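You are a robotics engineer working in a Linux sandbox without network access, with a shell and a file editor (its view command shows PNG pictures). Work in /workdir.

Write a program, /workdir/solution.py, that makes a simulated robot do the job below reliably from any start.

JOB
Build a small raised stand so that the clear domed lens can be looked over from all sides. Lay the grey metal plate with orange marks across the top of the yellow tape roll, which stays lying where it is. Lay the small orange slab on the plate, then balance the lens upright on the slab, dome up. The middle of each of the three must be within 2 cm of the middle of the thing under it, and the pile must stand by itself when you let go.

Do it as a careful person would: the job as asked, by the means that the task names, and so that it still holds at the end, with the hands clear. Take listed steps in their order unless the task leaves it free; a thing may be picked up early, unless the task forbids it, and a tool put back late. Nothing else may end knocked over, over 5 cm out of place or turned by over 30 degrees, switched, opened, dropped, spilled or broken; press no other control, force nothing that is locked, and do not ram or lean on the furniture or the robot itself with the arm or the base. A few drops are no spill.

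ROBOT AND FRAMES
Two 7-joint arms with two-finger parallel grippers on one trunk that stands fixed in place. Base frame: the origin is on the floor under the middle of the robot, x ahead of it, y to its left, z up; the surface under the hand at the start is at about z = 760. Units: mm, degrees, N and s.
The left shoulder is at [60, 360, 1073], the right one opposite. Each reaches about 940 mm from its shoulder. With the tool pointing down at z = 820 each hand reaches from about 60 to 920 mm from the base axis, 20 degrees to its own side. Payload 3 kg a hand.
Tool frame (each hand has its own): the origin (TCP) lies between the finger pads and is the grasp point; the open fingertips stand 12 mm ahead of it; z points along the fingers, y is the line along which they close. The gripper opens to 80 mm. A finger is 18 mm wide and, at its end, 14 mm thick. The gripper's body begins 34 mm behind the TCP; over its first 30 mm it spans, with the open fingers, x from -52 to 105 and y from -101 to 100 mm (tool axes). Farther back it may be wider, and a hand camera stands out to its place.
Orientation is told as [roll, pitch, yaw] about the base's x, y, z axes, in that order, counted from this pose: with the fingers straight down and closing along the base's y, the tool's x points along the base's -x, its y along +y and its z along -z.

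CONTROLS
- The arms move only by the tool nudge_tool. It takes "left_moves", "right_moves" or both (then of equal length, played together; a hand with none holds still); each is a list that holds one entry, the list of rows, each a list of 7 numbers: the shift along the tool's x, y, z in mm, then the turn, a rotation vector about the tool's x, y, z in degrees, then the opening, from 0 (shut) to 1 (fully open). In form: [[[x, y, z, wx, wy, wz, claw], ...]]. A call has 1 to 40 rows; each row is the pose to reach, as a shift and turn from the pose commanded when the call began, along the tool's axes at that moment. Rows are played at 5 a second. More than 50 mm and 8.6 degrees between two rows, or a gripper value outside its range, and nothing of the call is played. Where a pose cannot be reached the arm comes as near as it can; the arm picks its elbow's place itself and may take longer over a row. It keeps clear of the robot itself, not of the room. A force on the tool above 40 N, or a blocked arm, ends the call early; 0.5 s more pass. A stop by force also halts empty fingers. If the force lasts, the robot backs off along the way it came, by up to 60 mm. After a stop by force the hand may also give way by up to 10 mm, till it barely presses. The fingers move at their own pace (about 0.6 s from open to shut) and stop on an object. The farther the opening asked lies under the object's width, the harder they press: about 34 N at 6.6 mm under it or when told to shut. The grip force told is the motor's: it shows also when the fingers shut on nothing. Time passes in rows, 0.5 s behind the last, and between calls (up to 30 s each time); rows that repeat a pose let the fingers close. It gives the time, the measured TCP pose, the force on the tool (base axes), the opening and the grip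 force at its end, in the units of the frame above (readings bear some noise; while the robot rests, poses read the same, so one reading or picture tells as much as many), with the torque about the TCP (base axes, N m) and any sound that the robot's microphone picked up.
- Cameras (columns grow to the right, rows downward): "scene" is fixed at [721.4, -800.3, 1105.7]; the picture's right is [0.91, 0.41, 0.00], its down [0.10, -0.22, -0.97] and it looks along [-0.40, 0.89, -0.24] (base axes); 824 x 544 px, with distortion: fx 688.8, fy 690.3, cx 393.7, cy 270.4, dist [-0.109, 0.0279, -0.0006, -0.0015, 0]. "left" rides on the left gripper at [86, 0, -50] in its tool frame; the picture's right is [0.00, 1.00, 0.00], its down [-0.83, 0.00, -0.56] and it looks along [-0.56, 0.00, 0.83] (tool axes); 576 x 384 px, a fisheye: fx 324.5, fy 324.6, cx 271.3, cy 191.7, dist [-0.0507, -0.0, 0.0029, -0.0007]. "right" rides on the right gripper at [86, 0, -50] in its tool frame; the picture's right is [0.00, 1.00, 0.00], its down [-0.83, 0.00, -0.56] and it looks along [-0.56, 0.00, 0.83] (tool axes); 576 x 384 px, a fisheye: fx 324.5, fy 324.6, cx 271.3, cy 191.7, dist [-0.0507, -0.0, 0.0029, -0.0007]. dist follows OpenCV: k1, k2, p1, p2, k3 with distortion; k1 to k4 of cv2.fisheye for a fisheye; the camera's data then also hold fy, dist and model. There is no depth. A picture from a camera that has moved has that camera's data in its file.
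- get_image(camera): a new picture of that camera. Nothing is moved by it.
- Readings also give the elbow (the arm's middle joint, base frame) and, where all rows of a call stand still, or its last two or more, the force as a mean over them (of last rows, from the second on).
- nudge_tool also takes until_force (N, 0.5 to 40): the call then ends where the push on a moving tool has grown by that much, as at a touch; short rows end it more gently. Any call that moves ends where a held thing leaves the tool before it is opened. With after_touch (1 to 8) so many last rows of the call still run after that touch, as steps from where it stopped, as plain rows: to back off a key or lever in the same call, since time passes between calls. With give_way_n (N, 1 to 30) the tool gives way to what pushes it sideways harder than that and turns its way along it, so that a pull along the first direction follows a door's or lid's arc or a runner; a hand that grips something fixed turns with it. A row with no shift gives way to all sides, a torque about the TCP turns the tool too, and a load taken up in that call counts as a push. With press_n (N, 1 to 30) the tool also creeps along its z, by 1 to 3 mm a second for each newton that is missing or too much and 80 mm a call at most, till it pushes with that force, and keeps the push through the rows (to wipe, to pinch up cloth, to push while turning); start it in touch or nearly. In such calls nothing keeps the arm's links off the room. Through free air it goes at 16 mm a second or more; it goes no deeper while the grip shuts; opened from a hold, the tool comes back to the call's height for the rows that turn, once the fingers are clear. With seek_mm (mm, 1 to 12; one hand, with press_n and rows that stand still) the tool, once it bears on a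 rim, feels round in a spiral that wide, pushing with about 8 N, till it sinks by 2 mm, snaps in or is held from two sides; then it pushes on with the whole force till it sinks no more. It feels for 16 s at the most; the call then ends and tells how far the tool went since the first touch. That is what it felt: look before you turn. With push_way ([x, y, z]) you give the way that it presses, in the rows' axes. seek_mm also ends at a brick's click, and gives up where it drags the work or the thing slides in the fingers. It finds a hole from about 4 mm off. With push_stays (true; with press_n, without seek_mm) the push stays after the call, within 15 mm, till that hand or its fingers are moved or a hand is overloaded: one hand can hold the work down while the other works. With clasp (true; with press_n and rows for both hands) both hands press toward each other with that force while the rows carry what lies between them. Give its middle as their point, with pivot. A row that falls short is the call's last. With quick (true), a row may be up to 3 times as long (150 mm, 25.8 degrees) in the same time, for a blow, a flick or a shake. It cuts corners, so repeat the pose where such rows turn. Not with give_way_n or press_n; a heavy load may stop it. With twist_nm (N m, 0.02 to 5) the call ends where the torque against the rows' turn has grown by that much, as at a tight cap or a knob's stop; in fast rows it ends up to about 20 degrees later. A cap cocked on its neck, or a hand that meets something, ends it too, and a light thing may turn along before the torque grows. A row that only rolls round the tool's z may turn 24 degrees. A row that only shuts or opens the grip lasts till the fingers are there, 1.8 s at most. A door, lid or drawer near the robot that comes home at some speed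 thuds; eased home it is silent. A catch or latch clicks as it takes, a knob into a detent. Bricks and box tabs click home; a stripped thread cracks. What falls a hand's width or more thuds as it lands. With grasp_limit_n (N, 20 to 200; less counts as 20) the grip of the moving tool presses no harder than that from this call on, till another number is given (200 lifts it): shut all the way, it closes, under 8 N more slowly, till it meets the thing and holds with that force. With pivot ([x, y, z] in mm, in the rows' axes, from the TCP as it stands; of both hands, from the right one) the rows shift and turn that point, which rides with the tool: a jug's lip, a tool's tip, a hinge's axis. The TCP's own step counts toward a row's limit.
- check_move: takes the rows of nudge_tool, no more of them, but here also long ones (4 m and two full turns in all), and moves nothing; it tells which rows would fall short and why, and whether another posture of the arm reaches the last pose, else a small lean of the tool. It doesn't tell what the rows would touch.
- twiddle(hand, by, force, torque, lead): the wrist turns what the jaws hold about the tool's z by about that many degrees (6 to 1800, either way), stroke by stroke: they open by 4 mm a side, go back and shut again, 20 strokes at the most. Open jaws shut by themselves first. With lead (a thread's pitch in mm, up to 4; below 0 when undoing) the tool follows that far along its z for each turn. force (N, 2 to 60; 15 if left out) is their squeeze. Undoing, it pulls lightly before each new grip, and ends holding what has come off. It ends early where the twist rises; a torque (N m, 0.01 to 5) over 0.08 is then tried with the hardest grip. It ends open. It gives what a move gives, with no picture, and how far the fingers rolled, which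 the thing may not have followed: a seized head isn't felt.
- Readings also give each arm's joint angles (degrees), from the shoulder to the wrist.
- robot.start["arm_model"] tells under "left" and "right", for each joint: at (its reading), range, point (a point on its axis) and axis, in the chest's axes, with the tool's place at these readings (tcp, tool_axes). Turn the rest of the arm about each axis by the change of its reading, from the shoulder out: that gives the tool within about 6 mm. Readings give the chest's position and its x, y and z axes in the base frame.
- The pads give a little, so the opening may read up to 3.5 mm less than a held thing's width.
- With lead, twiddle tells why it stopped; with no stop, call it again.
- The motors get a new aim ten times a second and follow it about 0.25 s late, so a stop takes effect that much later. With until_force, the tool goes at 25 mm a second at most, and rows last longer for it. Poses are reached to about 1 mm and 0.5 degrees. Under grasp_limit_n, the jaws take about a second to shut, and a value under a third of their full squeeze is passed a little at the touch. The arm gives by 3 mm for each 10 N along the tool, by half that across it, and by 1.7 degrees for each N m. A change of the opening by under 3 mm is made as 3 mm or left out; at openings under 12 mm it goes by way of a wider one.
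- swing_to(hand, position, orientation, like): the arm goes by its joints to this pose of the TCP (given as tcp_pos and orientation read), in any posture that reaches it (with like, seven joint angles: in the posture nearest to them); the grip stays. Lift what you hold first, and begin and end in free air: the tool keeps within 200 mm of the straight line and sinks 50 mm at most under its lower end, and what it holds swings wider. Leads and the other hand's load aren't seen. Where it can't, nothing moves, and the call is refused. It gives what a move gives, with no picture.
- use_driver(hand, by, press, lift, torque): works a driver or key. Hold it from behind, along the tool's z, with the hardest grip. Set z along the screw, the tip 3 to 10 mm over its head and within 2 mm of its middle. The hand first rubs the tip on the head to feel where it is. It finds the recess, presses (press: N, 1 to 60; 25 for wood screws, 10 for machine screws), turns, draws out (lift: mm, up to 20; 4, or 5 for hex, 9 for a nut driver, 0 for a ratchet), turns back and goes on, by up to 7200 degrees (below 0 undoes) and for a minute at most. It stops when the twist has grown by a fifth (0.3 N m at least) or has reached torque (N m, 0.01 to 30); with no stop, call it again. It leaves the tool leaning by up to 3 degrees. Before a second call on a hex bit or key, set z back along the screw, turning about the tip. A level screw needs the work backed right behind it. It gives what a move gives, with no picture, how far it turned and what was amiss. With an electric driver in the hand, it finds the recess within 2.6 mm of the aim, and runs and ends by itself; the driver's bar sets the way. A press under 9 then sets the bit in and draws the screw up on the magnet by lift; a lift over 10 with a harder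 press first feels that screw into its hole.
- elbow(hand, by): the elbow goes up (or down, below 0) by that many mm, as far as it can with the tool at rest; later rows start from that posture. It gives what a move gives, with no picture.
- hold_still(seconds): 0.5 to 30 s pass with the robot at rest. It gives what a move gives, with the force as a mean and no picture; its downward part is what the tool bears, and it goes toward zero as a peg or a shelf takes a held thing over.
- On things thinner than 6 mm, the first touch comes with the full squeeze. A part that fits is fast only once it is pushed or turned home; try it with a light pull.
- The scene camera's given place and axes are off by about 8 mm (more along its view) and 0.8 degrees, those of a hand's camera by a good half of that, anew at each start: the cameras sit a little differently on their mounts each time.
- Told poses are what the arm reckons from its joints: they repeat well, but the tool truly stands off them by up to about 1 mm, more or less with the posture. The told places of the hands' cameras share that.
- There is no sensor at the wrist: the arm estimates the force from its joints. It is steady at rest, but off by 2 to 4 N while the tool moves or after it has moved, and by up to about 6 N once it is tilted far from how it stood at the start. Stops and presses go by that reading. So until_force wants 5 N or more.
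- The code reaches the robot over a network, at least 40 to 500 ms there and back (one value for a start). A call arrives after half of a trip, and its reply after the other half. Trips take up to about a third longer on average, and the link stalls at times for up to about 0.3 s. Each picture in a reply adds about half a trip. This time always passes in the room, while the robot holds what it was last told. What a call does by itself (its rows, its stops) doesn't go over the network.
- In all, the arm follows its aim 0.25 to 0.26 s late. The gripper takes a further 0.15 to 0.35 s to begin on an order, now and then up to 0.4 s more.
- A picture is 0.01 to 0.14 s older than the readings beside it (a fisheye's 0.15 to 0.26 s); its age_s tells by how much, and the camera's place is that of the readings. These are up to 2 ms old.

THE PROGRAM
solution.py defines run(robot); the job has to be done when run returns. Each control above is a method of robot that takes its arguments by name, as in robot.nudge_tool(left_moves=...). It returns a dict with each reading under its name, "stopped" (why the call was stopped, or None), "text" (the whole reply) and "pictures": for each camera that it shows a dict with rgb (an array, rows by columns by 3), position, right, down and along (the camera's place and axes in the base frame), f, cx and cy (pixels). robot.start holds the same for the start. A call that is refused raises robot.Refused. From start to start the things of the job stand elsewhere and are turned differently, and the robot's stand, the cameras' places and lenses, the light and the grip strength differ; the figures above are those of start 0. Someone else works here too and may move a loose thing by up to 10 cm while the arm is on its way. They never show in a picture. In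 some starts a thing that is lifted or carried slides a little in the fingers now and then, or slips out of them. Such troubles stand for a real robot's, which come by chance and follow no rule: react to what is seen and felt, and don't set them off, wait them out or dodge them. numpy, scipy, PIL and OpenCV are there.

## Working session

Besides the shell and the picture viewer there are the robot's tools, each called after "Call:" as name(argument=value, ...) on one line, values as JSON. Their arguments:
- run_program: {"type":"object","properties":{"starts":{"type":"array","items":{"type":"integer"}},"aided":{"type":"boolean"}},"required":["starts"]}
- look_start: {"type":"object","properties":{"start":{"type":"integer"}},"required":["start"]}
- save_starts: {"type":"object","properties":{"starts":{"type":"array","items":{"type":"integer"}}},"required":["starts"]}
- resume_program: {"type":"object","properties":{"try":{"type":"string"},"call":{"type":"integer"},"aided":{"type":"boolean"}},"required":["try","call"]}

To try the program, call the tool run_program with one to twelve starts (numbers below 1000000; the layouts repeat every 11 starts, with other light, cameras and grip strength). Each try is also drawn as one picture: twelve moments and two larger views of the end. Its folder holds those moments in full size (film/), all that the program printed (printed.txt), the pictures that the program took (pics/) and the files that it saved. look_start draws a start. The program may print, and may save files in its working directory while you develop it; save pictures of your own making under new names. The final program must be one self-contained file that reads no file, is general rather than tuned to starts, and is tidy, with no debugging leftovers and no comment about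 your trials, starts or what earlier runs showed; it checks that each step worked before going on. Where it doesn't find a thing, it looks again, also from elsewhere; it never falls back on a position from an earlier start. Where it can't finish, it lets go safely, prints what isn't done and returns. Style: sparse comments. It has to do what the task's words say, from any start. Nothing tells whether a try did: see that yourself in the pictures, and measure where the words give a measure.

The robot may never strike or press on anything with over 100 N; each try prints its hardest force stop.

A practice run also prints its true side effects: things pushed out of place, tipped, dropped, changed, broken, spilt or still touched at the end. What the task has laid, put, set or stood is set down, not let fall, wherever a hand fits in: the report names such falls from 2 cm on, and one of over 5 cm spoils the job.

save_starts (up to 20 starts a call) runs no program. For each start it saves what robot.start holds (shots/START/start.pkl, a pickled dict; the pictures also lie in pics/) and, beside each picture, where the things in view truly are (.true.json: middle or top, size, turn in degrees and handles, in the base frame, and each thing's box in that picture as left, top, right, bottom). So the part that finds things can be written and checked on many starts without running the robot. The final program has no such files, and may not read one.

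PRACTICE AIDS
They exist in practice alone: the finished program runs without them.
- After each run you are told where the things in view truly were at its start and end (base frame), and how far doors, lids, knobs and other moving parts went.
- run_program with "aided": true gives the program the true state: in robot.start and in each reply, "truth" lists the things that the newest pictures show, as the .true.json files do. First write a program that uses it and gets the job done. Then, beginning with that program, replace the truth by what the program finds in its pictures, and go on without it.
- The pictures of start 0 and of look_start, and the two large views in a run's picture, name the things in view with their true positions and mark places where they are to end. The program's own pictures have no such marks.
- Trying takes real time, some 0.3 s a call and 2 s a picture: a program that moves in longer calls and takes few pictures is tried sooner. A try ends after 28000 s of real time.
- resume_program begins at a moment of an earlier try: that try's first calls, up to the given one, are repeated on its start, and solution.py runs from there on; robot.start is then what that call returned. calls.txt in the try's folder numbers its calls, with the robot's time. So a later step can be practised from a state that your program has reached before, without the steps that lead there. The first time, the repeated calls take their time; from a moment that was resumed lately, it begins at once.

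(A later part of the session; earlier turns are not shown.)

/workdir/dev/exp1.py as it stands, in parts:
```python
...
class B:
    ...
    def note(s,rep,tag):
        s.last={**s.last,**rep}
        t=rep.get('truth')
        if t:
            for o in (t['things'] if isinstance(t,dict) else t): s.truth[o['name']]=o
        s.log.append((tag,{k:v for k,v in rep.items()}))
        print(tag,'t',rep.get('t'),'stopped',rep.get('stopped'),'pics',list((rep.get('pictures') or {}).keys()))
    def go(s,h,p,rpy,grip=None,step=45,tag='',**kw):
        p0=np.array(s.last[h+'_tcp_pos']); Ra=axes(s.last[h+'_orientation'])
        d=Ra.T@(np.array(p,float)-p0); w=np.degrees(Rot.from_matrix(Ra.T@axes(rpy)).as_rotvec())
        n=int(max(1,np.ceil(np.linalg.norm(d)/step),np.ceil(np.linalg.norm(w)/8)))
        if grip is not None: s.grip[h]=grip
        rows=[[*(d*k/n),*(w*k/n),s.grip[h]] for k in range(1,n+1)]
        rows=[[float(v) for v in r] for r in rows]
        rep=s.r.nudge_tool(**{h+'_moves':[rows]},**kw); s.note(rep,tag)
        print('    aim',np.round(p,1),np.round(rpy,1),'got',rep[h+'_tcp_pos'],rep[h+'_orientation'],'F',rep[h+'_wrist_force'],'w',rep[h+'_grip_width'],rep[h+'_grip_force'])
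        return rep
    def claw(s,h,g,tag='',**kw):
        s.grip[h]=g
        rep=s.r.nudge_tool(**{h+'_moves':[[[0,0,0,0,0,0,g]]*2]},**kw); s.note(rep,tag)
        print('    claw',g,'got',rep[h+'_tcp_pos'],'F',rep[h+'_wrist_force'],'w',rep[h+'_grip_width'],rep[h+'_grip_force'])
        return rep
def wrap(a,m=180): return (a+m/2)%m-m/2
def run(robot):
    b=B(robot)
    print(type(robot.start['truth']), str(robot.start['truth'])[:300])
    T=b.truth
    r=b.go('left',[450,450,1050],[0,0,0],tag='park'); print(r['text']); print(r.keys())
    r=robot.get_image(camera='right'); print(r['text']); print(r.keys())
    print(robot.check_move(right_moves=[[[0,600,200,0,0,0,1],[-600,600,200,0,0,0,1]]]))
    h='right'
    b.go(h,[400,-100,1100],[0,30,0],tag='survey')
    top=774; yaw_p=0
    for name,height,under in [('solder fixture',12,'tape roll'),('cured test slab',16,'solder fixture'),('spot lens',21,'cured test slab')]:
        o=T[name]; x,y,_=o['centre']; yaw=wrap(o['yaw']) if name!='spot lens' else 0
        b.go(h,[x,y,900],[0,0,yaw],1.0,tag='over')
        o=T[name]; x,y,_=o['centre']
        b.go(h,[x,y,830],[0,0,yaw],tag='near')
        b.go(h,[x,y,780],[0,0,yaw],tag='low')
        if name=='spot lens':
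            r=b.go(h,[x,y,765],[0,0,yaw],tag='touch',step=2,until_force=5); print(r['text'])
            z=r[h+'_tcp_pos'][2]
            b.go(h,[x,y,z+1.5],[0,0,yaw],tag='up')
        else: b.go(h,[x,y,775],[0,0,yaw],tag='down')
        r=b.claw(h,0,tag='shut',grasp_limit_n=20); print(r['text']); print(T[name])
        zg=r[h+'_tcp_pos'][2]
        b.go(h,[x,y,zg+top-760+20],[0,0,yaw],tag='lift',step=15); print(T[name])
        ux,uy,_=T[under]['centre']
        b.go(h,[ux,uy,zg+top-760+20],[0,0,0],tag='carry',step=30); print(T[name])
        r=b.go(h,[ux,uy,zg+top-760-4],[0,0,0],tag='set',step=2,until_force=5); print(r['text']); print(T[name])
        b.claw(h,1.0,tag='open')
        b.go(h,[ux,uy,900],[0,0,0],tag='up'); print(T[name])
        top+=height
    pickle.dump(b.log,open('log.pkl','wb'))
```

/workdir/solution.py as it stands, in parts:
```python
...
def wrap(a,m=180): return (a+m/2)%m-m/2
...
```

View /workdir/runs/002_start0/film.png

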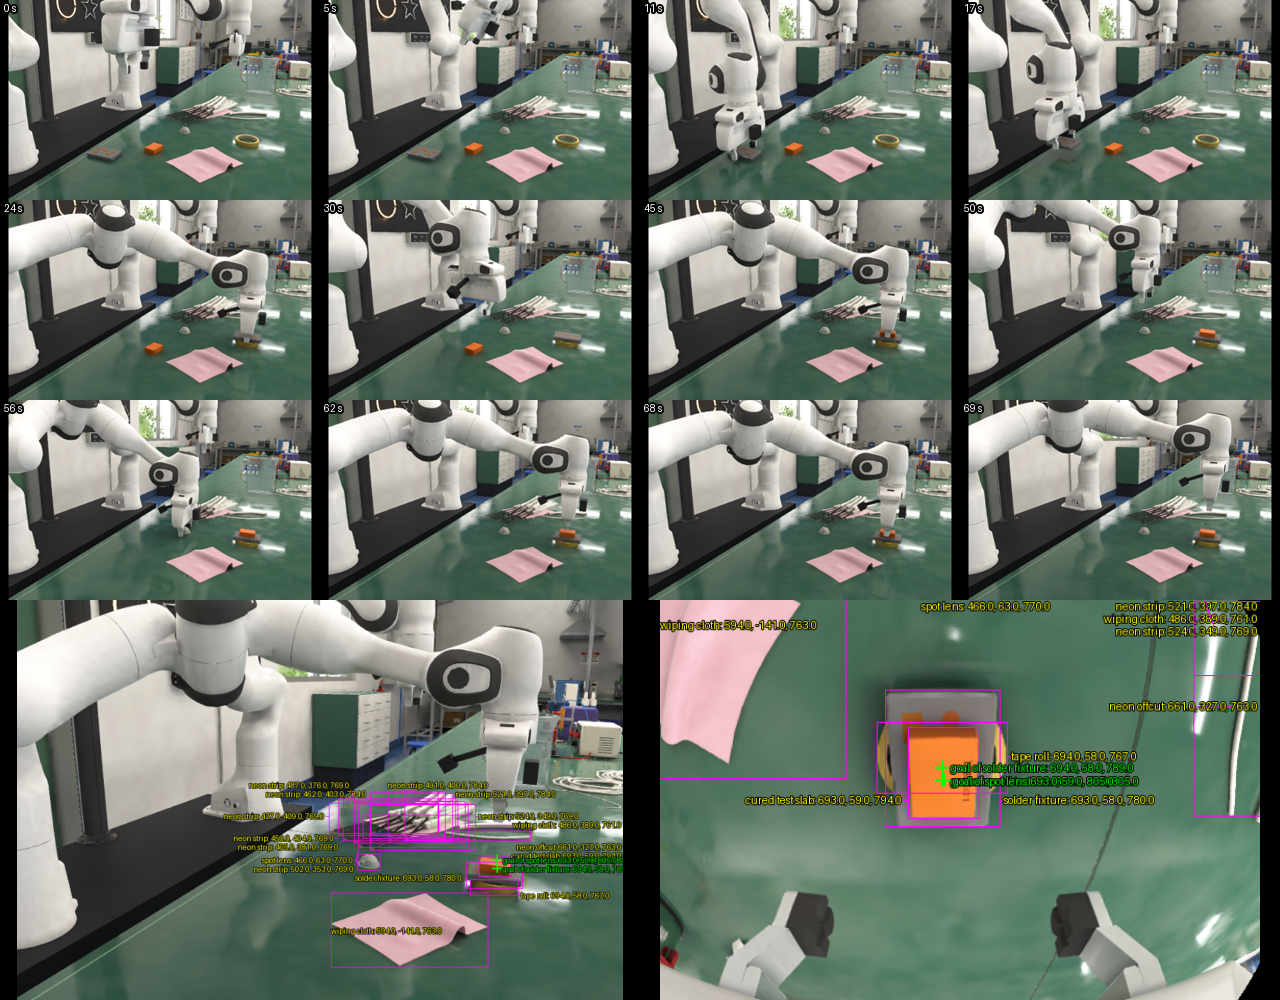

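```bash
cd /workdir; cat runs/002_start0/calls.txt | cut -c1-150 | head -5; python3 - <<'E'
src=open('dev/exp1.py').read()
head=src[:src.index('def run(robot)')]
head=head.replace("        print(tag,'t',rep.get('t'),'stopped',rep.get('stopped'),'pics',list((rep.get('pictures') or {}).keys()))","        if rep.get('stopped'): print('  !',tag,rep.get('stopped')[:70])")
head=head.replace("        print('    aim',np.round(p,1),np.round(rpy,1),'got'","        if tag: print('   ',tag,'got'")
open('dev/head.py','w').write(head)
open('dev/exp2.py','w').write(head+'''
def run(robot):
    b=B(robot); T=b.truth; h='right'
    b.go('left',[450,450,1050],[0,0,0])
    n='spot lens'
    def st(): o=T[n]; return (o['centre'],o['tilt'],o['foot_top_z'])
    def pic(): b.note(robot.get_image(camera='right'),'pic')
    x,y,_=T[n]['centre']
    b.go(h,[x,y,900],[0,0,0]); pic()
    for dz,f in [(1.5,20),(0.5,20),(-0.3,20),(0.5,200),(1.5,200),(3,20)]:
        print('== dz',dz,'f',f)
        x,y,_=T[n]['centre']
        b.go(h,[x,y,780],[0,0,0],1.0)
        r=b.go(h,[x,y,765],[0,0,0],tag='touch',step=2,until_force=5)
        z=r[h+'_tcp_pos'][2]
        b.go(h,[x,y,z+dz],[0,0,0],tag='up')
        r=b.claw(h,0,tag='shut',grasp_limit_n=f); print(st()); pic()
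        r=b.go(h,[x,y,z+12],[0,0,0],tag='lift',step=4); print(st()); pic()
        r=b.go(h,[x+40,y,z+15],[0,0,0],tag='carry',step=10); print(st())
        r=b.go(h,[x,y,z+15],[0,0,0],tag='carry',step=10); print(st())
        r=b.go(h,[x,y,z-3],[0,0,0],tag='set',step=2,until_force=5); print(st())
        b.claw(h,1.0)
        b.go(h,[x,y,800],[0,0,0]); print(st())
    pickle.dump(b.log,open('log.pkl','wb'))
''')
E
cp dev/exp2.py solution.py
```

```text
1 2.9 s nudge_tool
2 3.1 s get_image
3 3.6 s check_move
4 5.3 s nudge_tool
5 8.1 s nudge_tool
```

Call:
run_program(starts=[0], aided=true)

```text
start 0: the program ran to its end; ended at 114 s after 75 calls; force stops 0; side effects: none; picture: runs/003_start0/film.png
truly, at the start (base frame, mm): solder fixture middle [300.0, -220.0, 766.0], turned 180.0 degrees; tape roll middle [694.0, 58.0, 767.0], turned 102.0 degrees; cured test slab middle [424.0, -130.0, 768.0], turned -102.0 degrees; spot lens middle [466.0, 68.0, 770.0], turned 22.0 degrees; neon offcut middle [661.0, 327.0, 763.0]; neon offcut middle [671.0, 406.0, 766.0]; neon strip middle [524.0, 349.0, 769.0], turned -111.0 degrees; wiping cloth middle [486.0, 389.0, 761.0], its own corners [[461.0, 520.0, 761.0], [363.0, 349.0, 761.0], [508.0, 263.0, 761.0], [606.0, 434.0, 761.0]], 100% lying open; neon strip middle [502.0, 353.0, 769.0], turned -112.0 degrees; wiping cloth middle [594.0, -141.0, 763.0], its own corners [[591.0, -26.0, 761.0], [486.0, -186.0, 761.0], [604.0, -255.0, 761.0], [697.0, -107.0, 761.0]], 95% lying open; neon strip middle [521.0, 397.0, 784.0], turned -94.0 degrees; neon strip middle [487.0, 376.0, 769.0], turned -113.0 degrees; neon strip middle [491.0, 400.0, 784.0], turned -97.0 degrees; neon strip middle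 [465.0, 381.0, 769.0], turned -115.0 degrees; neon strip middle [462.0, 403.0, 784.0], turned -99.0 degrees; neon strip middle [450.0, 404.0, 769.0], turned -116.0 degrees
truly, at the end (base frame, mm): solder fixture middle [300.0, -220.0, 766.0], turned 180.0 degrees; tape roll middle [694.0, 58.0, 767.0], turned 102.0 degrees; cured test slab middle [424.0, -130.0, 768.0], turned -102.0 degrees; spot lens middle [467.0, 70.0, 770.0], turned 15.0 degrees; wiping cloth middle [594.0, -141.0, 763.0], its own corners [[591.0, -26.0, 761.0], [486.0, -186.0, 761.0], [604.0, -255.0, 761.0], [697.0, -107.0, 761.0]], 95% lying open; neon strip middle [462.0, 403.0, 784.0], turned -99.0 degrees; neon strip middle [491.0, 400.0, 784.0], turned -97.0 degrees; neon strip middle [521.0, 397.0, 784.0], turned -94.0 degrees; neon strip middle [427.0, 409.0, 769.0], turned -117.0 degrees; neon strip middle [450.0, 404.0, 769.0], turned -116.0 degrees; neon strip middle [465.0, 381.0, 769.0], turned -115.0 degrees; neon strip middle [487.0, 376.0, 769.0], turned -113.0 degrees; neon strip middle [502.0, 353.0, 769.0], turned -112.0 degrees; wiping cloth middle [486.0, 389.0, 761.0], its own corners [[461.0, 520.0, 761.0], [363.0, 349.0, 761.0], [508.0, 263.0, 761.0], [606.0, 434.0, 761.0]], 100% lying open; neon strip middle [524.0, 349.0, 769.0], turned -111.0 degrees; neon offcut middle [661.0, 327.0, 763.0]
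 [0.9, -1.3, -0.5] w 39.4 32.5
([467.0, 69.0, 785.0], 0, [774.0, 796.0])
  ! set stopped in row 10 (right hand): the force on the tool changed by as mu
    set got [468.0, 68.9, 772.5] [-0.1, -0.1, 0.0] F [-0.2, -0.2, 2.1] w 39.4 32.3
([467.0, 69.0, 771.0], 0, [760.0, 781.0])
    claw 1.0 got [468.0, 68.9, 772.5] F [-0.3, -0.2, 2.1] w 79.5 0.1
([467.0, 69.0, 770.0], 0, [760.0, 781.0])
== dz 1.5 f 200
  ! touch stopped in row 7 (right hand): the force on the tool changed by as muc
    touch got [467.4, 69.1, 772.3] [-0.2, 0.1, -0.1] F [-1.4, 0.3, 1.0] w 79.5 0.1
    up got [467.5, 69.0, 773.8] [-0.2, 0.1, -0.1] F [-1.5, 0.2, 0.0] w 79.5 0.0
    claw 0 got [467.2, 68.8, 773.8] F [-0.9, 0.0, 0.1] w 39.4 34.3
([467.0, 69.0, 771.0], 0, [760.0, 781.0])
    lift got [466.9, 68.8, 784.7] [0.3, 0.4, 0.0] F [-0.9, -0.3, -1.2] w 39.4 34.0
([467.0, 69.0, 781.0], 1, [770.0, 792.0])
    carry got [507.3, 69.7, 786.9] [-0.1, -0.2, 0.0] F [-1.4, -0.8, 1.1] w 39.4 34.0
([507.0, 70.0, 784.0], 0, [773.0, 794.0])
    carry got [467.2, 68.1, 787.7] [-0.2, 0.1, 0.0] F [0.5, 0.0, 0.3] w 39.4 33.8
([467.0, 68.0, 785.0], 0, [774.0, 795.0])
  ! set stopped in row 10 (right hand): the force on the tool changed by as mu
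    set got [467.1, 69.3, 773.8] [-0.2, 0.1, 0.0] F [-1.3, 0.4, 1.7] w 39.4 34.1
([467.0, 69.0, 771.0], 0, [760.0, 781.0])
    claw 1.0 got [467.2, 69.3, 773.8] F [-1.4, 0.3, 1.9] w 79.3 0.1
([467.0, 69.0, 770.0], 0, [760.0, 781.0])
== dz 3 f 20
  ! touch stopped in row 7 (right hand): the force on the tool changed by as muc
    touch got [466.8, 69.3, 772.5] [-0.2, 0.1, 0.0] F [-1.4, -1.1, 2.7] w 79.3 0.0
    up got [467.5, 68.5, 774.9] [0.0, -0.4, 0.0] F [-1.1, -1.1, 0.6] w 79.3 0.1
    claw 0 got [467.2, 68.6, 775.1] F [-1.0, -1.3, 0.8] w 34.4 19.1
([467.0, 69.0, 771.0], 0, [760.0, 781.0])
    lift got [466.6, 68.7, 785.4] [0.1, 0.0, 0.1] F [-0.1, -1.2, -1.1] w 34.4 18.9
([466.0, 69.0, 781.0], 0, [770.0, 791.0])
    carry got [506.8, 68.5, 786.8] [0.1, 0.1, 0.1] F [-2.2, -1.2, -0.7] w 34.4 19.0
([507.0, 69.0, 782.0], 0, [771.0, 793.0])
    carry got [467.2, 69.4, 787.8] [0.1, 0.0, 0.1] F [0.7, -0.5, 0.1] w 34.4 19.0
([467.0, 70.0, 783.0], 0, [772.0, 794.0])
  ! set stopped in row 9 (right hand): the force on the tool changed by as muc
    set got [467.8, 69.4, 775.2] [0.1, 0.0, 0.1] F [-0.3, -0.8, 1.9] w 34.4 19.5
([467.0, 70.0, 771.0], 0, [760.0, 781.0])
    claw 1.0 got [467.6, 69.8, 775.4] F [-0.3, -0.6, 0.8] w 80.0 0.1
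([467.0, 70.0, 770.0], 0, [760.0, 781.0])
```

```bash
cd /workdir; grep -v '!' runs/003_start0/printed.txt | cut -c1-120 | paste - - | grep -E "==|claw 0|lift|carry" | head -24 | cut -c1-170; python3 - <<'E'
import cv2,glob,numpy as np
fs=sorted(glob.glob('runs/003_start0/pics/*_right.png'))
print(fs)
ims=[cv2.imread(f) for f in [fs[1],fs[2],fs[5],fs[-1]]]
cv2.imwrite('view/a.png',np.vstack([np.hstack(ims[:2]),np.hstack(ims[2:])]))
E
```

```text
== dz 1.5 f 20	    touch got [465.8, 68.4, 772.0] [0.0, 0.0, -0.1] F [-0.1, -1.3, 1.8] w 80.0 0.0
    up got [465.7, 68.4, 773.7] [0.0, 0.0, -0.1] F [-0.2, -1.3, 1.1] w 80.0 0.0	    claw 0 got [465.7, 68.3, 773.8] F [0.0, -1.4, 1.0] w 40.0 18.3
([466.0, 69.0, 771.0], 0, [760.0, 781.0])	    lift got [466.1, 67.8, 783.8] [0.0, 0.0, -0.1] F [-0.1, -0.4, -0.6] w 40.0 18.0
([466.0, 68.0, 781.0], 0, [770.0, 791.0])	    carry got [506.2, 68.1, 787.4] [0.0, 0.0, -0.1] F [-1.2, -0.5, 0.6] w 40.0 18.2
([506.0, 68.0, 784.0], 0, [774.0, 795.0])	    carry got [465.6, 67.8, 786.5] [0.0, 0.0, -0.1] F [-0.6, -0.2, -0.1] w 40.0 18.3
([467.0, 68.0, 770.0], 0, [760.0, 781.0])	== dz 0.5 f 20
    claw 0 got [467.0, 67.6, 772.6] F [-1.6, 0.1, 0.8] w 40.0 18.9	([467.0, 68.0, 771.0], 0, [760.0, 781.0])
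    lift got [466.9, 67.7, 784.7] [0.0, -0.1, -0.1] F [-2.1, -0.1, -0.7] w 40.0 18.7	([466.0, 68.0, 783.0], 0, [772.0, 793.0])
    carry got [506.5, 68.4, 787.0] [0.0, 0.0, -0.1] F [-1.6, -0.2, -0.5] w 40.0 18.3	([506.0, 69.0, 785.0], 0, [774.0, 795.0])
    carry got [467.5, 67.7, 786.8] [0.0, 0.0, 0.4] F [1.0, -0.5, 0.0] w 40.0 19.2	([467.0, 68.0, 785.0], 0, [774.0, 795.0])
== dz -0.3 f 20	    touch got [467.6, 69.0, 772.4] [0.2, 0.1, 0.3] F [0.1, -0.2, 1.3] w 80.0 0.0
    up got [465.9, 69.3, 772.5] [0.2, 0.1, -0.2] F [0.7, -0.5, 0.2] w 80.0 0.1	    claw 0 got [466.2, 69.2, 772.5] F [0.7, -0.5, 0.3] w 40.0 19.4
([467.0, 70.0, 771.0], 0, [760.0, 781.0])	    lift got [467.3, 68.7, 784.0] [-0.2, -0.2, -0.2] F [0.0, -0.3, -0.9] w 40.0 19.2
([468.0, 69.0, 782.0], 1, [771.0, 793.0])	    carry got [506.5, 69.4, 787.8] [0.1, 0.1, 0.4] F [-1.6, -0.1, -0.7] w 40.0 19.3
([507.0, 69.0, 786.0], 0, [775.0, 796.0])	    carry got [467.1, 69.4, 787.1] [0.2, 0.0, -0.1] F [0.2, -0.5, -0.2] w 40.0 18.8
([468.0, 69.0, 770.0], 0, [760.0, 781.0])	== dz 0.5 f 200
    claw 0 got [468.1, 69.7, 772.5] F [-0.3, 0.6, -0.4] w 39.8 33.7	([467.0, 70.0, 771.0], 0, [760.0, 781.0])
    lift got [468.4, 68.9, 783.4] [0.1, 0.3, 0.3] F [-0.6, 0.1, -1.8] w 39.8 33.5	([468.0, 69.0, 782.0], 1, [771.0, 793.0])
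    carry got [508.3, 69.3, 788.3] [0.0, -0.1, 0.0] F [-2.1, 0.4, 0.2] w 39.8 33.8	([508.0, 69.0, 786.0], 0, [776.0, 797.0])
    carry got [467.5, 68.7, 787.0] [-0.1, -0.1, 0.0] F [0.9, -1.3, -0.5] w 39.4 32.5	([467.0, 69.0, 785.0], 0, [774.0, 796.0])
== dz 1.5 f 200	    touch got [467.4, 69.1, 772.3] [-0.2, 0.1, -0.1] F [-1.4, 0.3, 1.0] w 79.5 0.1
    up got [467.5, 69.0, 773.8] [-0.2, 0.1, -0.1] F [-1.5, 0.2, 0.0] w 79.5 0.0	    claw 0 got [467.2, 68.8, 773.8] F [-0.9, 0.0, 0.1] w 39.4 34.3
([467.0, 69.0, 771.0], 0, [760.0, 781.0])	    lift got [466.9, 68.8, 784.7] [0.3, 0.4, 0.0] F [-0.9, -0.3, -1.2] w 39.4 34.0
([467.0, 69.0, 781.0], 1, [770.0, 792.0])	    carry got [507.3, 69.7, 786.9] [-0.1, -0.2, 0.0] F [-1.4, -0.8, 1.1] w 39.4 34.0
['runs/003_start0/pics/000_right.png', 'runs/003_start0/pics/004_right.png', 'runs/003_start0/pics/010_right.png', 'runs/003_start0/pics/012_right.png', 'runs/003_start0/pics/025_right.png', 'runs/003_start0/pics/027_right.png', 'runs/003_start0/pics/040_right.png', 'runs/003_start0/pics/042_right.png', 'runs/003_start0/pics/055_right.png', 'runs/003_start0/pics/057_right.png', 'runs/003_start0/pics/070_right.png', 'runs/003_start0/pics/072_right.png', 'runs/003_start0/pics/085_right.png', 'runs/003_start0/pics/087_right.png']
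```

View /workdir/view/a.png

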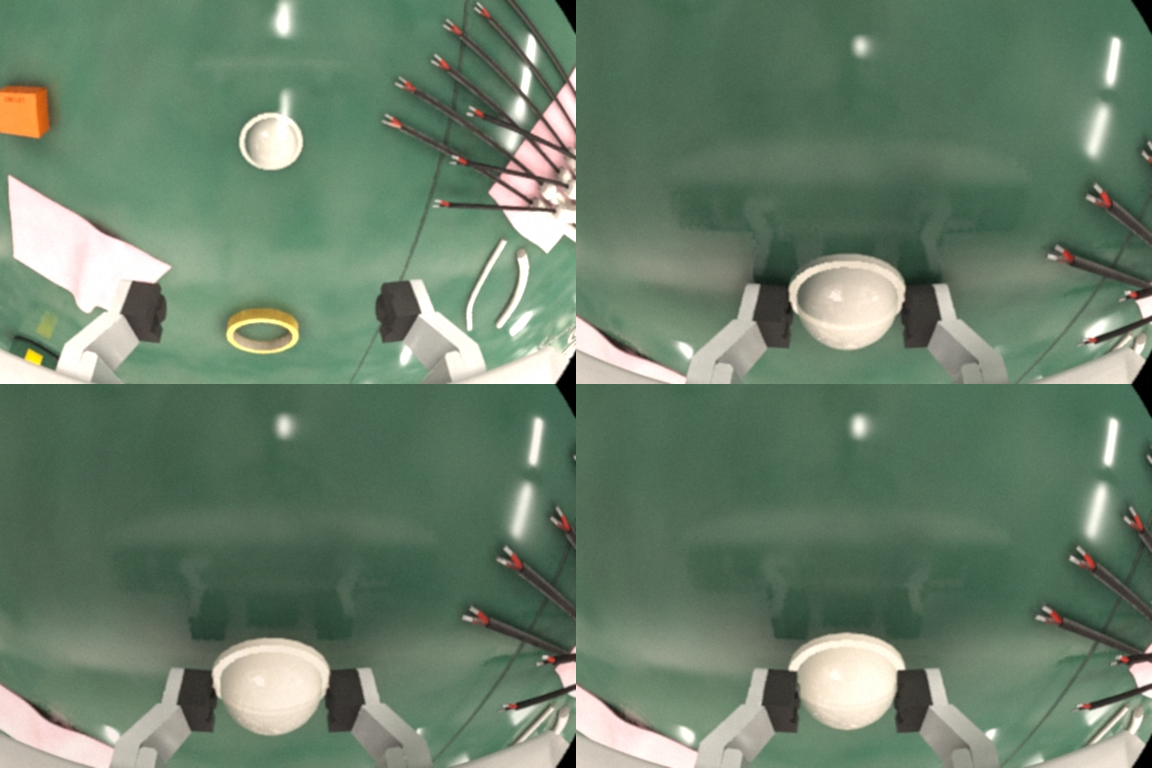

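```bash
cd /workdir; python3 - <<'E'
head=open('dev/head.py').read()
open('dev/exp3.py','w').write(head+'''
import builtins
_f=open('out.txt','w')
def print(*a): builtins.print(*a,file=_f,flush=True)
def run(robot):
    b=B(robot); T=b.truth; h='right'
    b.go('left',[450,450,1050],[0,0,0])
    n='spot lens'
    def st(): o=T[n]; return (o['centre'],o['tilt'],o['foot_top_z'],b.last['right_grip_width'],b.last['right_tcp_pos'])
    x,y,_=T[n]['centre']
    b.go(h,[x,y,900],[0,0,0])
    for dz,f,sp in [(1.5,20,15),(0.3,20,15),(0.3,200,15),(1.5,200,15),(2.2,20,15),(2.2,200,15),(4,200,15),(0.3,200,40),(0.3,20,40)]:
        print('== dz',dz,'f',f,'sp',sp)
        x,y,_=T[n]['centre']
        b.go(h,[x,y,790],[0,0,0],1.0)
        b.go(h,[x,y,780],[0,0,0],1.0)
        r=b.go(h,[x,y,765],[0,0,0],step=2,until_force=5)
        z=r[h+'_tcp_pos'][2]
        b.go(h,[x,y,z+dz],[0,0,0])
        r=b.claw(h,0,grasp_limit_n=f); print('   shut',st())
        r=b.go(h,[x,y,z+65],[0,0,0],step=sp); print('   lift',st())
        if not r['stopped']:
            r=b.go(h,[x,y-150,z+65],[0,0,40],step=sp*1.2); print('   carry',st())
        if not r['stopped']:
            r=b.go(h,[x,y,z+65],[0,0,0],step=sp*1.2); print('   carry',st())
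        if not r['stopped']:
            r=b.go(h,[x,y,z+10],[0,0,0],step=sp)
            r=b.go(h,[x,y,z-3],[0,0,0],step=2,until_force=5); print('   set',st())
        b.claw(h,1.0)
        b.go(h,[x,y,830],[0,0,0]); print('   end',st())
''')
E
cp dev/exp3.py solution.py
```

```text
(no output)
```

Call:
run_program(starts=[0,2,4], aided=true)

```text
start 0: the program ran to its end; ended at 193 s after 110 calls; force stops 0; side effects: none; picture: runs/004_start0/film.png
truly, at the start (base frame, mm): solder fixture middle [300.0, -220.0, 766.0], turned 180.0 degrees; tape roll middle [694.0, 58.0, 767.0], turned 102.0 degrees; cured test slab middle [424.0, -130.0, 768.0], turned -102.0 degrees; spot lens middle [466.0, 68.0, 770.0], turned 22.0 degrees; neon offcut middle [661.0, 327.0, 763.0]; neon offcut middle [671.0, 406.0, 766.0]; neon strip middle [524.0, 349.0, 769.0], turned -111.0 degrees; wiping cloth middle [486.0, 389.0, 761.0], its own corners [[461.0, 520.0, 761.0], [363.0, 349.0, 761.0], [508.0, 263.0, 761.0], [606.0, 434.0, 761.0]], 100% lying open; neon strip middle [502.0, 353.0, 769.0], turned -112.0 degrees; wiping cloth middle [594.0, -141.0, 763.0], its own corners [[591.0, -26.0, 761.0], [486.0, -186.0, 761.0], [604.0, -255.0, 761.0], [697.0, -107.0, 761.0]], 95% lying open; neon strip middle [521.0, 397.0, 784.0], turned -94.0 degrees; neon strip middle [487.0, 376.0, 769.0], turned -113.0 degrees; neon strip middle [491.0, 400.0, 784.0], turned -97.0 degrees; neon strip middle [465.0, 381.0, 769.0], turned -115.0 degrees; neon strip middle [462.0, 403.0, 784.0], turned -99.0 degrees; neon strip middle [450.0, 404.0, 769.0], turned -116.0 degrees
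truly, at the end (base frame, mm): solder fixture middle [300.0, -220.0, 766.0], turned 180.0 degrees; tape roll middle [694.0, 58.0, 767.0], turned 102.0 degrees; cured test slab middle [424.0, -130.0, 768.0], turned -102.0 degrees; spot lens middle [468.0, 70.0, 770.0], turned 13.0 degrees; wiping cloth middle [594.0, -141.0, 763.0], its own corners [[591.0, -26.0, 761.0], [486.0, -186.0, 761.0], [604.0, -255.0, 761.0], [697.0, -107.0, 761.0]], 95% lying open; neon strip middle [462.0, 403.0, 784.0], turned -99.0 degrees; neon strip middle [491.0, 400.0, 784.0], turned -97.0 degrees; neon strip middle [521.0, 397.0, 784.0], turned -94.0 degrees; neon strip middle [427.0, 409.0, 769.0], turned -117.0 degrees; neon strip middle [450.0, 404.0, 769.0], turned -116.0 degrees; neon strip middle [465.0, 381.0, 769.0], turned -115.0 degrees; neon strip middle [487.0, 376.0, 769.0], turned -113.0 degrees; neon strip middle [502.0, 353.0, 769.0], turned -112.0 degrees; wiping cloth middle [486.0, 389.0, 761.0], its own corners [[461.0, 520.0, 761.0], [363.0, 349.0, 761.0], [508.0, 263.0, 761.0], [606.0, 434.0, 761.0]], 100% lying open; neon strip middle [524.0, 349.0, 769.0], turned -111.0 degrees; neon offcut middle [661.0, 327.0, 763.0]

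start 2: the program ran to its end; ended at 156 s after 102 calls; force stops 1, the hardest at 40 N; side effects: none; picture: runs/004_start2/film.png
truly, at the start (base frame, mm): solder fixture middle [396.0, -308.0, 766.0], turned -180.0 degrees; tape roll middle [666.0, -44.0, 767.0], turned 107.0 degrees; cured test slab middle [393.0, -129.0, 768.0], turned 112.0 degrees; spot lens middle [470.0, -37.0, 770.0], turned 2.0 degrees; wiping cloth middle [644.0, -191.0, 763.0], its own corners [[641.0, -75.0, 761.0], [536.0, -236.0, 761.0], [654.0, -305.0, 761.0], [747.0, -157.0, 761.0]], 95% lying open; neon offcut middle [711.0, 278.0, 763.0]; wiping cloth middle [536.0, 339.0, 761.0], its own corners [[510.0, 470.0, 761.0], [412.0, 299.0, 761.0], [558.0, 214.0, 761.0], [656.0, 384.0, 761.0]], 100% lying open; neon strip middle [574.0, 299.0, 769.0], turned -111.0 degrees; neon offcut middle [721.0, 356.0, 766.0]; neon strip middle [552.0, 303.0, 769.0], turned -112.0 degrees; neon strip middle [537.0, 326.0, 769.0], turned -113.0 degrees; neon strip middle [571.0, 347.0, 784.0], turned -94.0 degrees; neon strip middle [514.0, 331.0, 769.0], turned -115.0 degrees; neon strip middle [541.0, 350.0, 784.0], turned -97.0 degrees; neon strip middle [512.0, 354.0, 784.0], turned -99.0 degrees; neon strip middle [500.0, 354.0, 769.0], turned -116.0 degrees
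truly, at the end (base frame, mm): solder fixture middle [396.0, -308.0, 766.0], turned -180.0 degrees; tape roll middle [666.0, -44.0, 767.0], turned 107.0 degrees; cured test slab middle [393.0, -129.0, 768.0], turned 112.0 degrees; spot lens middle [475.0, -36.0, 770.0], turned 15.0 degrees; wiping cloth middle [644.0, -191.0, 763.0], its own corners [[641.0, -75.0, 761.0], [536.0, -236.0, 761.0], [654.0, -305.0, 761.0], [747.0, -157.0, 761.0]], 95% lying open; neon strip middle [512.0, 354.0, 784.0], turned -99.0 degrees; neon strip middle [541.0, 350.0, 784.0], turned -97.0 degrees; neon strip middle [477.0, 359.0, 769.0], turned -117.0 degrees; neon strip middle [500.0, 354.0, 769.0], turned -116.0 degrees; neon strip middle [571.0, 347.0, 784.0], turned -94.0 degrees; neon strip middle [514.0, 331.0, 769.0], turned -115.0 degrees; neon strip middle [537.0, 326.0, 769.0], turned -113.0 degrees; neon strip middle [552.0, 303.0, 769.0], turned -112.0 degrees; wiping cloth middle [536.0, 339.0, 761.0], its own corners [[510.0, 470.0, 761.0], [412.0, 299.0, 761.0], [558.0, 214.0, 761.0], [656.0, 384.0, 761.0]], 100% lying open; neon strip middle [574.0, 299.0, 769.0], turned -111.0 degrees; neon offcut middle [711.0, 278.0, 763.0]

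start 4: the program ran to its end; ended at 161 s after 99 calls; force stops 0; side effects: none; picture: runs/004_start4/film.png
truly, at the start (base frame, mm): solder fixture middle [452.0, -228.0, 766.0], turned -180.0 degrees; tape roll middle [761.0, 41.0, 767.0], turned 15.0 degrees; cured test slab middle [482.0, -135.0, 768.0], turned -51.0 degrees; spot lens middle [437.0, 71.0, 770.0], turned 155.0 degrees; neon offcut middle [761.0, 328.0, 763.0]; wiping cloth middle [586.0, 389.0, 761.0], its own corners [[560.0, 520.0, 761.0], [462.0, 349.0, 761.0], [608.0, 264.0, 761.0], [706.0, 434.0, 761.0]], 100% lying open; neon strip middle [624.0, 349.0, 769.0], turned -111.0 degrees; neon strip middle [602.0, 353.0, 769.0], turned -112.0 degrees; neon offcut middle [771.0, 406.0, 766.0]; neon strip middle [587.0, 376.0, 769.0], turned -113.0 degrees; neon strip middle [621.0, 397.0, 784.0], turned -94.0 degrees; neon strip middle [564.0, 381.0, 769.0], turned -115.0 degrees; wiping cloth middle [694.0, -141.0, 763.0], its own corners [[691.0, -25.0, 761.0], [586.0, -186.0, 761.0], [704.0, -255.0, 761.0], [797.0, -107.0, 761.0]], 95% lying open; neon strip middle [591.0, 400.0, 784.0], turned -97.0 degrees; neon strip middle [562.0, 404.0, 784.0], turned -99.0 degrees; neon strip middle [550.0, 404.0, 769.0], turned -116.0 degrees
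truly, at the end (base frame, mm): solder fixture middle [452.0, -228.0, 766.0], turned -180.0 degrees; tape roll middle [761.0, 41.0, 767.0], turned 15.0 degrees; cured test slab middle [482.0, -135.0, 768.0], turned -51.0 degrees; spot lens middle [402.0, 40.0, 770.0], turned 167.0 degrees; neon strip middle [562.0, 404.0, 784.0], turned -99.0 degrees; neon strip middle [527.0, 409.0, 769.0], turned -117.0 degrees; neon strip middle [591.0, 400.0, 784.0], turned -97.0 degrees; neon strip middle [550.0, 404.0, 769.0], turned -116.0 degrees; neon strip middle [564.0, 381.0, 769.0], turned -115.0 degrees; neon strip middle [621.0, 397.0, 784.0], turned -94.0 degrees; wiping cloth middle [586.0, 389.0, 761.0], its own corners [[560.0, 520.0, 761.0], [462.0, 349.0, 761.0], [608.0, 264.0, 761.0], [706.0, 434.0, 761.0]], 100% lying open; neon strip middle [587.0, 376.0, 769.0], turned -113.0 degrees; neon strip middle [602.0, 353.0, 769.0], turned -112.0 degrees; neon strip middle [624.0, 349.0, 769.0], turned -111.0 degrees; wiping cloth middle [694.0, -141.0, 763.0], its own corners [[691.0, -25.0, 761.0], [586.0, -186.0, 761.0], [704.0, -255.0, 761.0], [797.0, -107.0, 761.0]], 95% lying open; neon offcut middle [771.0, 406.0, 766.0]
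```

```bash
cd /workdir; for s in 0 2 4; do echo "#### $s"; python3 - <<E
import re
for blk in open('runs/004_start$s/out.txt').read().split('==')[1:]:
    ls=[l.strip() for l in blk.strip().split('\n')]
    out=[ls[0]]
    for l in ls[1:]:
        if l.startswith('!'):
            if 'changed by' not in l: out.append(l[13:60])
            continue
        m=re.match(r'(\w+) (\(.*\))',l)
        if m and m.group(1)!='set':
            c,t,ft,w,p=eval(m.group(2)); out.append(f"{m.group(1)} dx{c[0]-p[0]:.0f} dy{c[1]-p[1]:.0f} dz{c[2]-p[2]:.0f} t{t} w{w}" +(f" z{p[2]}" if m.group(1)=='shut' else ''))
    print(' | '.join(out))
E
done
```

```text
#### 0
dz 1.5 f 20 sp 15 | shut dx-0 dy0 dz-2 t0 w40.2 z773.5 | lift dx-0 dy0 dz-3 t0 w40.2 | carry dx-1 dy-0 dz-2 t0 w39.6 | carry dx-0 dy0 dz-3 t0 w39.6 | end dx0 dy-0 dz-60 t0 w79.6
dz 0.3 f 20 sp 15 | shut dx-0 dy0 dz-1 t0 w39.6 z772.2 | lift dx0 dy-0 dz-1 t0 w39.8 | carry dx-0 dy-0 dz-2 t0 w39.6 | carry dx0 dy0 dz-2 t0 w39.6 | end dx0 dy0 dz-60 t0 w79.6
dz 0.3 f 200 sp 15 | shut dx0 dy0 dz-2 t0 w39.4 z772.5 | lift dx-1 dy-0 dz-2 t0 w39.4 | carry dx-0 dy0 dz-2 t1 w39.4 | carry dx0 dy-0 dz-2 t0 w39.4 | end dx1 dy0 dz-60 t0 w79.3
dz 1.5 f 200 sp 15 | shut dx0 dy0 dz-3 t0 w39.4 z773.8 | lift dx1 dy-0 dz-7 t0 w32.9 | carry dx1 dy1 dz-7 t0 w32.9 | carry dx1 dy0 dz-7 t0 w32.9 | end dx2 dy1 dz-60 t0 w80.0
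dz 2.2 f 20 sp 15 | shut dx-0 dy0 dz-4 t0 w39.6 z774.3 | lift dx-1 dy-0 dz-5 t0 w34.4 | carry dx0 dy-0 dz-5 t0 w34.4 | carry dx0 dy-0 dz-5 t0 w34.2 | end dx0 dy2 dz-60 t0 w80.0
dz 2.2 f 200 sp 15 | shut dx0 dy0 dz-5 t0 w39.4 z774.6 | lift dx1 dy-1 dz-6 t3 w33.6 | carry dx1 dy0 dz-5 t3 w33.6 | carry dx0 dy-1 dz-6 t4 w33.3 | end dx-1 dy1 dz-60 t0 w80.0
dz 4 f 200 sp 15 | shut dx0 dy0 dz-5 t0 w33.4 z775.7 | lift dx1 dy-0 dz-5 t0 w33.4 | carry dx1 dy1 dz-5 t0 w33.4 | carry dx0 dy0 dz-5 t0 w33.4 | end dx1 dy1 dz-60 t0 w80.0
dz 0.3 f 200 sp 40 | shut dx-0 dy-0 dz-1 t0 w39.6 z772.4 | lift dx-1 dy-0 dz-2 t0 w39.6 | carry dx-0 dy0 dz-2 t1 w39.6 | carry dx-0 dy-0 dz-2 t0 w39.6 | end dx1 dy0 dz-60 t0 w79.6
dz 0.3 f 20 sp 40 | shut dx0 dy-0 dz-1 t0 w39.8 z772.4 | lift dx0 dy-0 dz-2 t0 w39.8 | carry dx1 dy0 dz-2 t0 w39.8 | carry dx-0 dy0 dz-2 t0 w39.8 | end dx2 dy-0 dz-60 t0 w79.8
#### 2
dz 1.5 f 20 sp 15 | shut dx-0 dy-0 dz-3 t0 w40.7 z773.9 | lift dx-0 dy0 dz-3 t0 w40.7 | carry dx-0 dy0 dz-4 t0 w40.7 | carry dx0 dy0 dz-3 t0 w40.7 | end dx1 dy2 dz-60 t0 w79.6
dz 0.3 f 20 sp 15 | shut dx0 dy-0 dz-2 t0 w40.7 z772.9 | lift dx1 dy-0 dz-2 t0 w40.7 | carry dx-0 dy0 dz-2 t0 w40.7 | carry dx-0 dy-0 dz-2 t0 w40.7 | end dx0 dy-0 dz-60 t0 w79.6
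dz 0.3 f 200 sp 15 | shut dx0 dy0 dz-2 t0 w40.3 z772.8 | lift dx-1 dy0 dz-2 t0 w40.3 | carry dx-0 dy0 dz-2 t0 w40.3 | carry dx-0 dy0 dz-2 t1 w40.3 | end dx-0 dy1 dz-60 t0 w79.9
dz 1.5 f 200 sp 15 | shut dx3 dy0 dz-3 t0 w39.2 z774.0 | lift dx3 dy0 dz-4 t1 w39.2 | carry dx2 dy2 dz-4 t0 w39.2 | carry dx3 dy-0 dz-3 t0 w39.2 | end dx3 dy1 dz-60 t0 w79.9
dz 2.2 f 20 sp 15 | shut dx1 dy0 dz-4 t0 w39.8 z774.3 |  row 2 (right hand): the held thing left the to | lift dx0 dy-0 dz-26 t0 w36.0 | end dx0 dy-0 dz-60 t0 w79.9
dz 2.2 f 200 sp 15 | shut dx0 dy0 dz-5 t0 w39.2 z774.8 |  row 1 (right hand): the force on the tool pass | lift dx1 dy-0 dz-5 t0 w33.8 | end dx2 dy1 dz-60 t0 w79.9
dz 4 f 200 sp 15 | shut dx0 dy-0 dz-6 t0 w32.8 z776.6 | lift dx0 dy-0 dz-6 t0 w32.8 | carry dx0 dy-0 dz-6 t1 w32.8 | carry dx0 dy-0 dz-6 t0 w32.8 | end dx1 dy0 dz-60 t0 w79.7
dz 0.3 f 200 sp 40 | shut dx-0 dy-0 dz-2 t0 w39.2 z772.5 | lift dx-0 dy-0 dz-2 t0 w39.2 | carry dx-1 dy-1 dz-2 t0 w39.2 | carry dx-1 dy-0 dz-2 t0 w39.2 | end dx0 dy-0 dz-59 t0 w79.9
dz 0.3 f 20 sp 40 | shut dx1 dy0 dz-2 t0 w39.8 z772.6 | lift dx1 dy-0 dz-2 t0 w39.8 | carry dx1 dy0 dz-2 t0 w39.8 | carry dx-0 dy0 dz-2 t0 w39.8 | end dx2 dy0 dz-60 t0 w79.7
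#### 4
dz 1.5 f 20 sp 15 | shut dx-39 dy32 dz-4 t0 w0.0 z773.5 | lift dx-40 dy32 dz-67 t0 w0.0 | carry dx-38 dy182 dz-67 t0 w0.0 | carry dx-39 dy31 dz-66 t0 w0.0 | end dx-38 dy33 dz-60 t0 w79.8
dz 0.3 f 20 sp 15 | shut dx0 dy1 dz-1 t0 w40.5 z772.4 | lift dx1 dy0 dz-2 t0 w40.5 | carry dx0 dy0 dz-2 t0 w40.5 | carry dx1 dy0 dz-2 t1 w40.5 | end dx1 dy0 dz-60 t0 w80.0
dz 0.3 f 200 sp 15 | shut dx0 dy-0 dz-1 t0 w40.5 z772.3 |  row 5 (right hand): the held thing left the to | lift dx-2 dy-1 dz-66 t0 w0.0 | end dx-2 dy-1 dz-60 t0 w80.0
dz 1.5 f 200 sp 15 | shut dx0 dy0 dz-2 t0 w39.6 z773.5 | lift dx-0 dy-0 dz-3 t0 w39.6 |  row 5 (right hand): the held thing left the to | carry dx0 dy27 dz-68 t0 w29.7 | end dx0 dy-55 dz-60 t0 w80.0
dz 2.2 f 20 sp 15 | shut dx5 dy0 dz-4 t0 w39.6 z774.2 |  row 5 (right hand): the held thing left the to | lift dx4 dy-9 dz-68 t0 w0.0 | end dx4 dy-9 dz-61 t0 w79.8
dz 2.2 f 200 sp 15 | shut dx0 dy1 dz-4 t0 w39.6 z774.4 | lift dx1 dy0 dz-5 t2 w34.0 | carry dx1 dy0 dz-6 t2 w34.0 | carry dx1 dy1 dz-5 t1 w34.0 | end dx2 dy1 dz-60 t0 w79.8
dz 4 f 200 sp 15 | shut dx0 dy-0 dz-5 t0 w34.0 z775.6 | lift dx-0 dy1 dz-5 t0 w34.0 | carry dx0 dy0 dz-5 t0 w34.0 | carry dx-1 dy1 dz-8 t0 w32.4 | end dx-1 dy0 dz-60 t0 w80.0
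dz 0.3 f 200 sp 40 | shut dx0 dy-0 dz-1 t0 w39.8 z772.2 | lift dx1 dy0 dz-2 t0 w39.8 | carry dx1 dy0 dz-2 t0 w39.8 | carry dx0 dy0 dz-2 t0 w39.8 | end dx2 dy1 dz-60 t0 w79.8
dz 0.3 f 20 sp 40 | shut dx0 dy0 dz-2 t0 w40.0 z772.5 | lift dx-0 dy0 dz-2 t0 w40.0 | carry dx0 dy0 dz-2 t0 w40.0 | carry dx-0 dy1 dz-2 t0 w39.8 | end dx0 dy-0 dz-60 t0 w79.8
```

```bash
cd /workdir; python3 - <<'E'
head=open('dev/head.py').read()
open('dev/collect.py','w').write(head+'''
import builtins
_f=open('out.txt','w')
def print(*a): builtins.print(*a,file=_f,flush=True)
SH={'left':np.array([60,360]),'right':np.array([60,-360])}
N=['tape roll','solder fixture','cured test slab','spot lens']
def run(robot):
    b=B(robot); T=b.truth; data=[]
    def keep(h,p,tag):
        data.append(dict(tag=tag,hand=h,pic=p,truth={n:dict(T[n]) for n in N if n in T},tcp=b.last[h+'_tcp_pos'],rpy=b.last[h+'_orientation'],width=b.last[h+'_grip_width']))
    def pic(h,tag):
        r=robot.get_image(camera=h); b.note(r,'pic'); keep(h,r['pictures'][h],tag)
    for h in SH: keep(h,robot.start['pictures'][h],'start')
    for h,s in (('left',1),('right',-1)):
        b.go(h,[480,s*220,1090],[0,30,0]); pic(h,'survey1')
    for h,s in (('left',1),('right',-1)):
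        b.go(h,[650,s*220,1060],[0,20,0]); pic(h,'survey2')
    top=774; cur=None
    for name,height,under,op in [(N[1],12,N[0],1.0),(N[2],16,N[1],0.75),(N[3],21,N[2],0.8)]:
      for attempt in range(4):
        c=np.array(T[name]['centre'][:2]); u=np.array(T[under]['centre'][:2])
        h=min(SH,key=lambda k:max(np.linalg.norm(c-SH[k]),np.linalg.norm(u-SH[k])))
        if h!=cur:
            o='left' if h=='right' else 'right'
            p=b.last[o+'_tcp_pos']
            if p[2]<1000: b.go(o,[p[0],p[1],1000],[0,0,0])
            b.go(o,[350,500*np.sign(SH[o][1]),1080],[0,0,0]); cur=h
        head=lambda p:np.degrees(np.arctan2(*(p-SH[h])[::-1]))*0.6
        yaw=head(c)+wrap(T[name]['yaw']-head(c)) if name!=N[3] else head(c)
        b.go(h,[*c,890],[0,0,yaw],1.0,tag='view'); pic(h,'view:'+name); print(name,T[name]['centre'])
        for k in range(3):
            c=np.array(T[name]['centre'][:2])
            if name!=N[3]: yaw=yaw+wrap(T[name]['yaw']-yaw)
            b.go(h,[*c,808],[0,0,yaw],op,tag='pre',step=30); pic(h,'pre:'+name); print(name,T[name]['centre'])
            if np.linalg.norm(c-T[name]['centre'][:2])<3: break
        if name==N[3]:
            b.go(h,[*c,778],[0,0,yaw],step=5,until_force=6)
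            r=b.go(h,[*c,766],[0,0,yaw],step=1.5,until_force=5,tag='touch')
        else: b.go(h,[*c,775],[0,0,yaw],step=5,until_force=6,tag='down')
        print(name,T[name]['centre'])
        r=b.claw(h,0,grasp_limit_n=25); pic(h,'shut:'+name)
        zg=r[h+'_tcp_pos'][2]; zc=zg+max(38,top-760+12)
        if r[h+'_grip_width']>20: r=b.go(h,[*c,zc],[0,0,yaw],step=15,tag='lift'); print(T[name])
        if r[h+'_grip_width']>20 and not r['stopped']:
            u=np.array(T[under]['centre'][:2])
            y2=yaw if name==N[1] else yaw+wrap(T[under]['yaw']-yaw)
            y2=head(u)+wrap(y2-head(u))
            r=b.go(h,[*u,zc],[0,0,y2],step=25,tag='carry'); print(T[name])
        if r[h+'_grip_width']<20 or r['stopped']:
            print('LOST',name,T[name]); p=b.last[h+'_tcp_pos']; b.go(h,[p[0],p[1],890],b.last[h+'_orientation'],1.0); pic(h,'lost:'+name); continue
        pic(h,'hover:'+name)
        u2=np.array(T[under]['centre'][:2]); print('under',u,u2)
        if np.linalg.norm(u-u2)>3: u=u2; b.go(h,[*u,zc],[0,0,y2],step=25,tag='carry')
        r=b.go(h,[*u,zg+top-760-4],[0,0,y2],step=2,until_force=5,tag='set'); print(T[name])
        b.claw(h,op)
        b.go(h,[*u,890],[0,0,y2],step=25); pic(h,'done:'+name); print('done',T[name])
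        top+=height
        break
    pickle.dump(data,open('data.pkl','wb'))
''')
E
cp dev/collect.py solution.py
```

```text
(no output)
```

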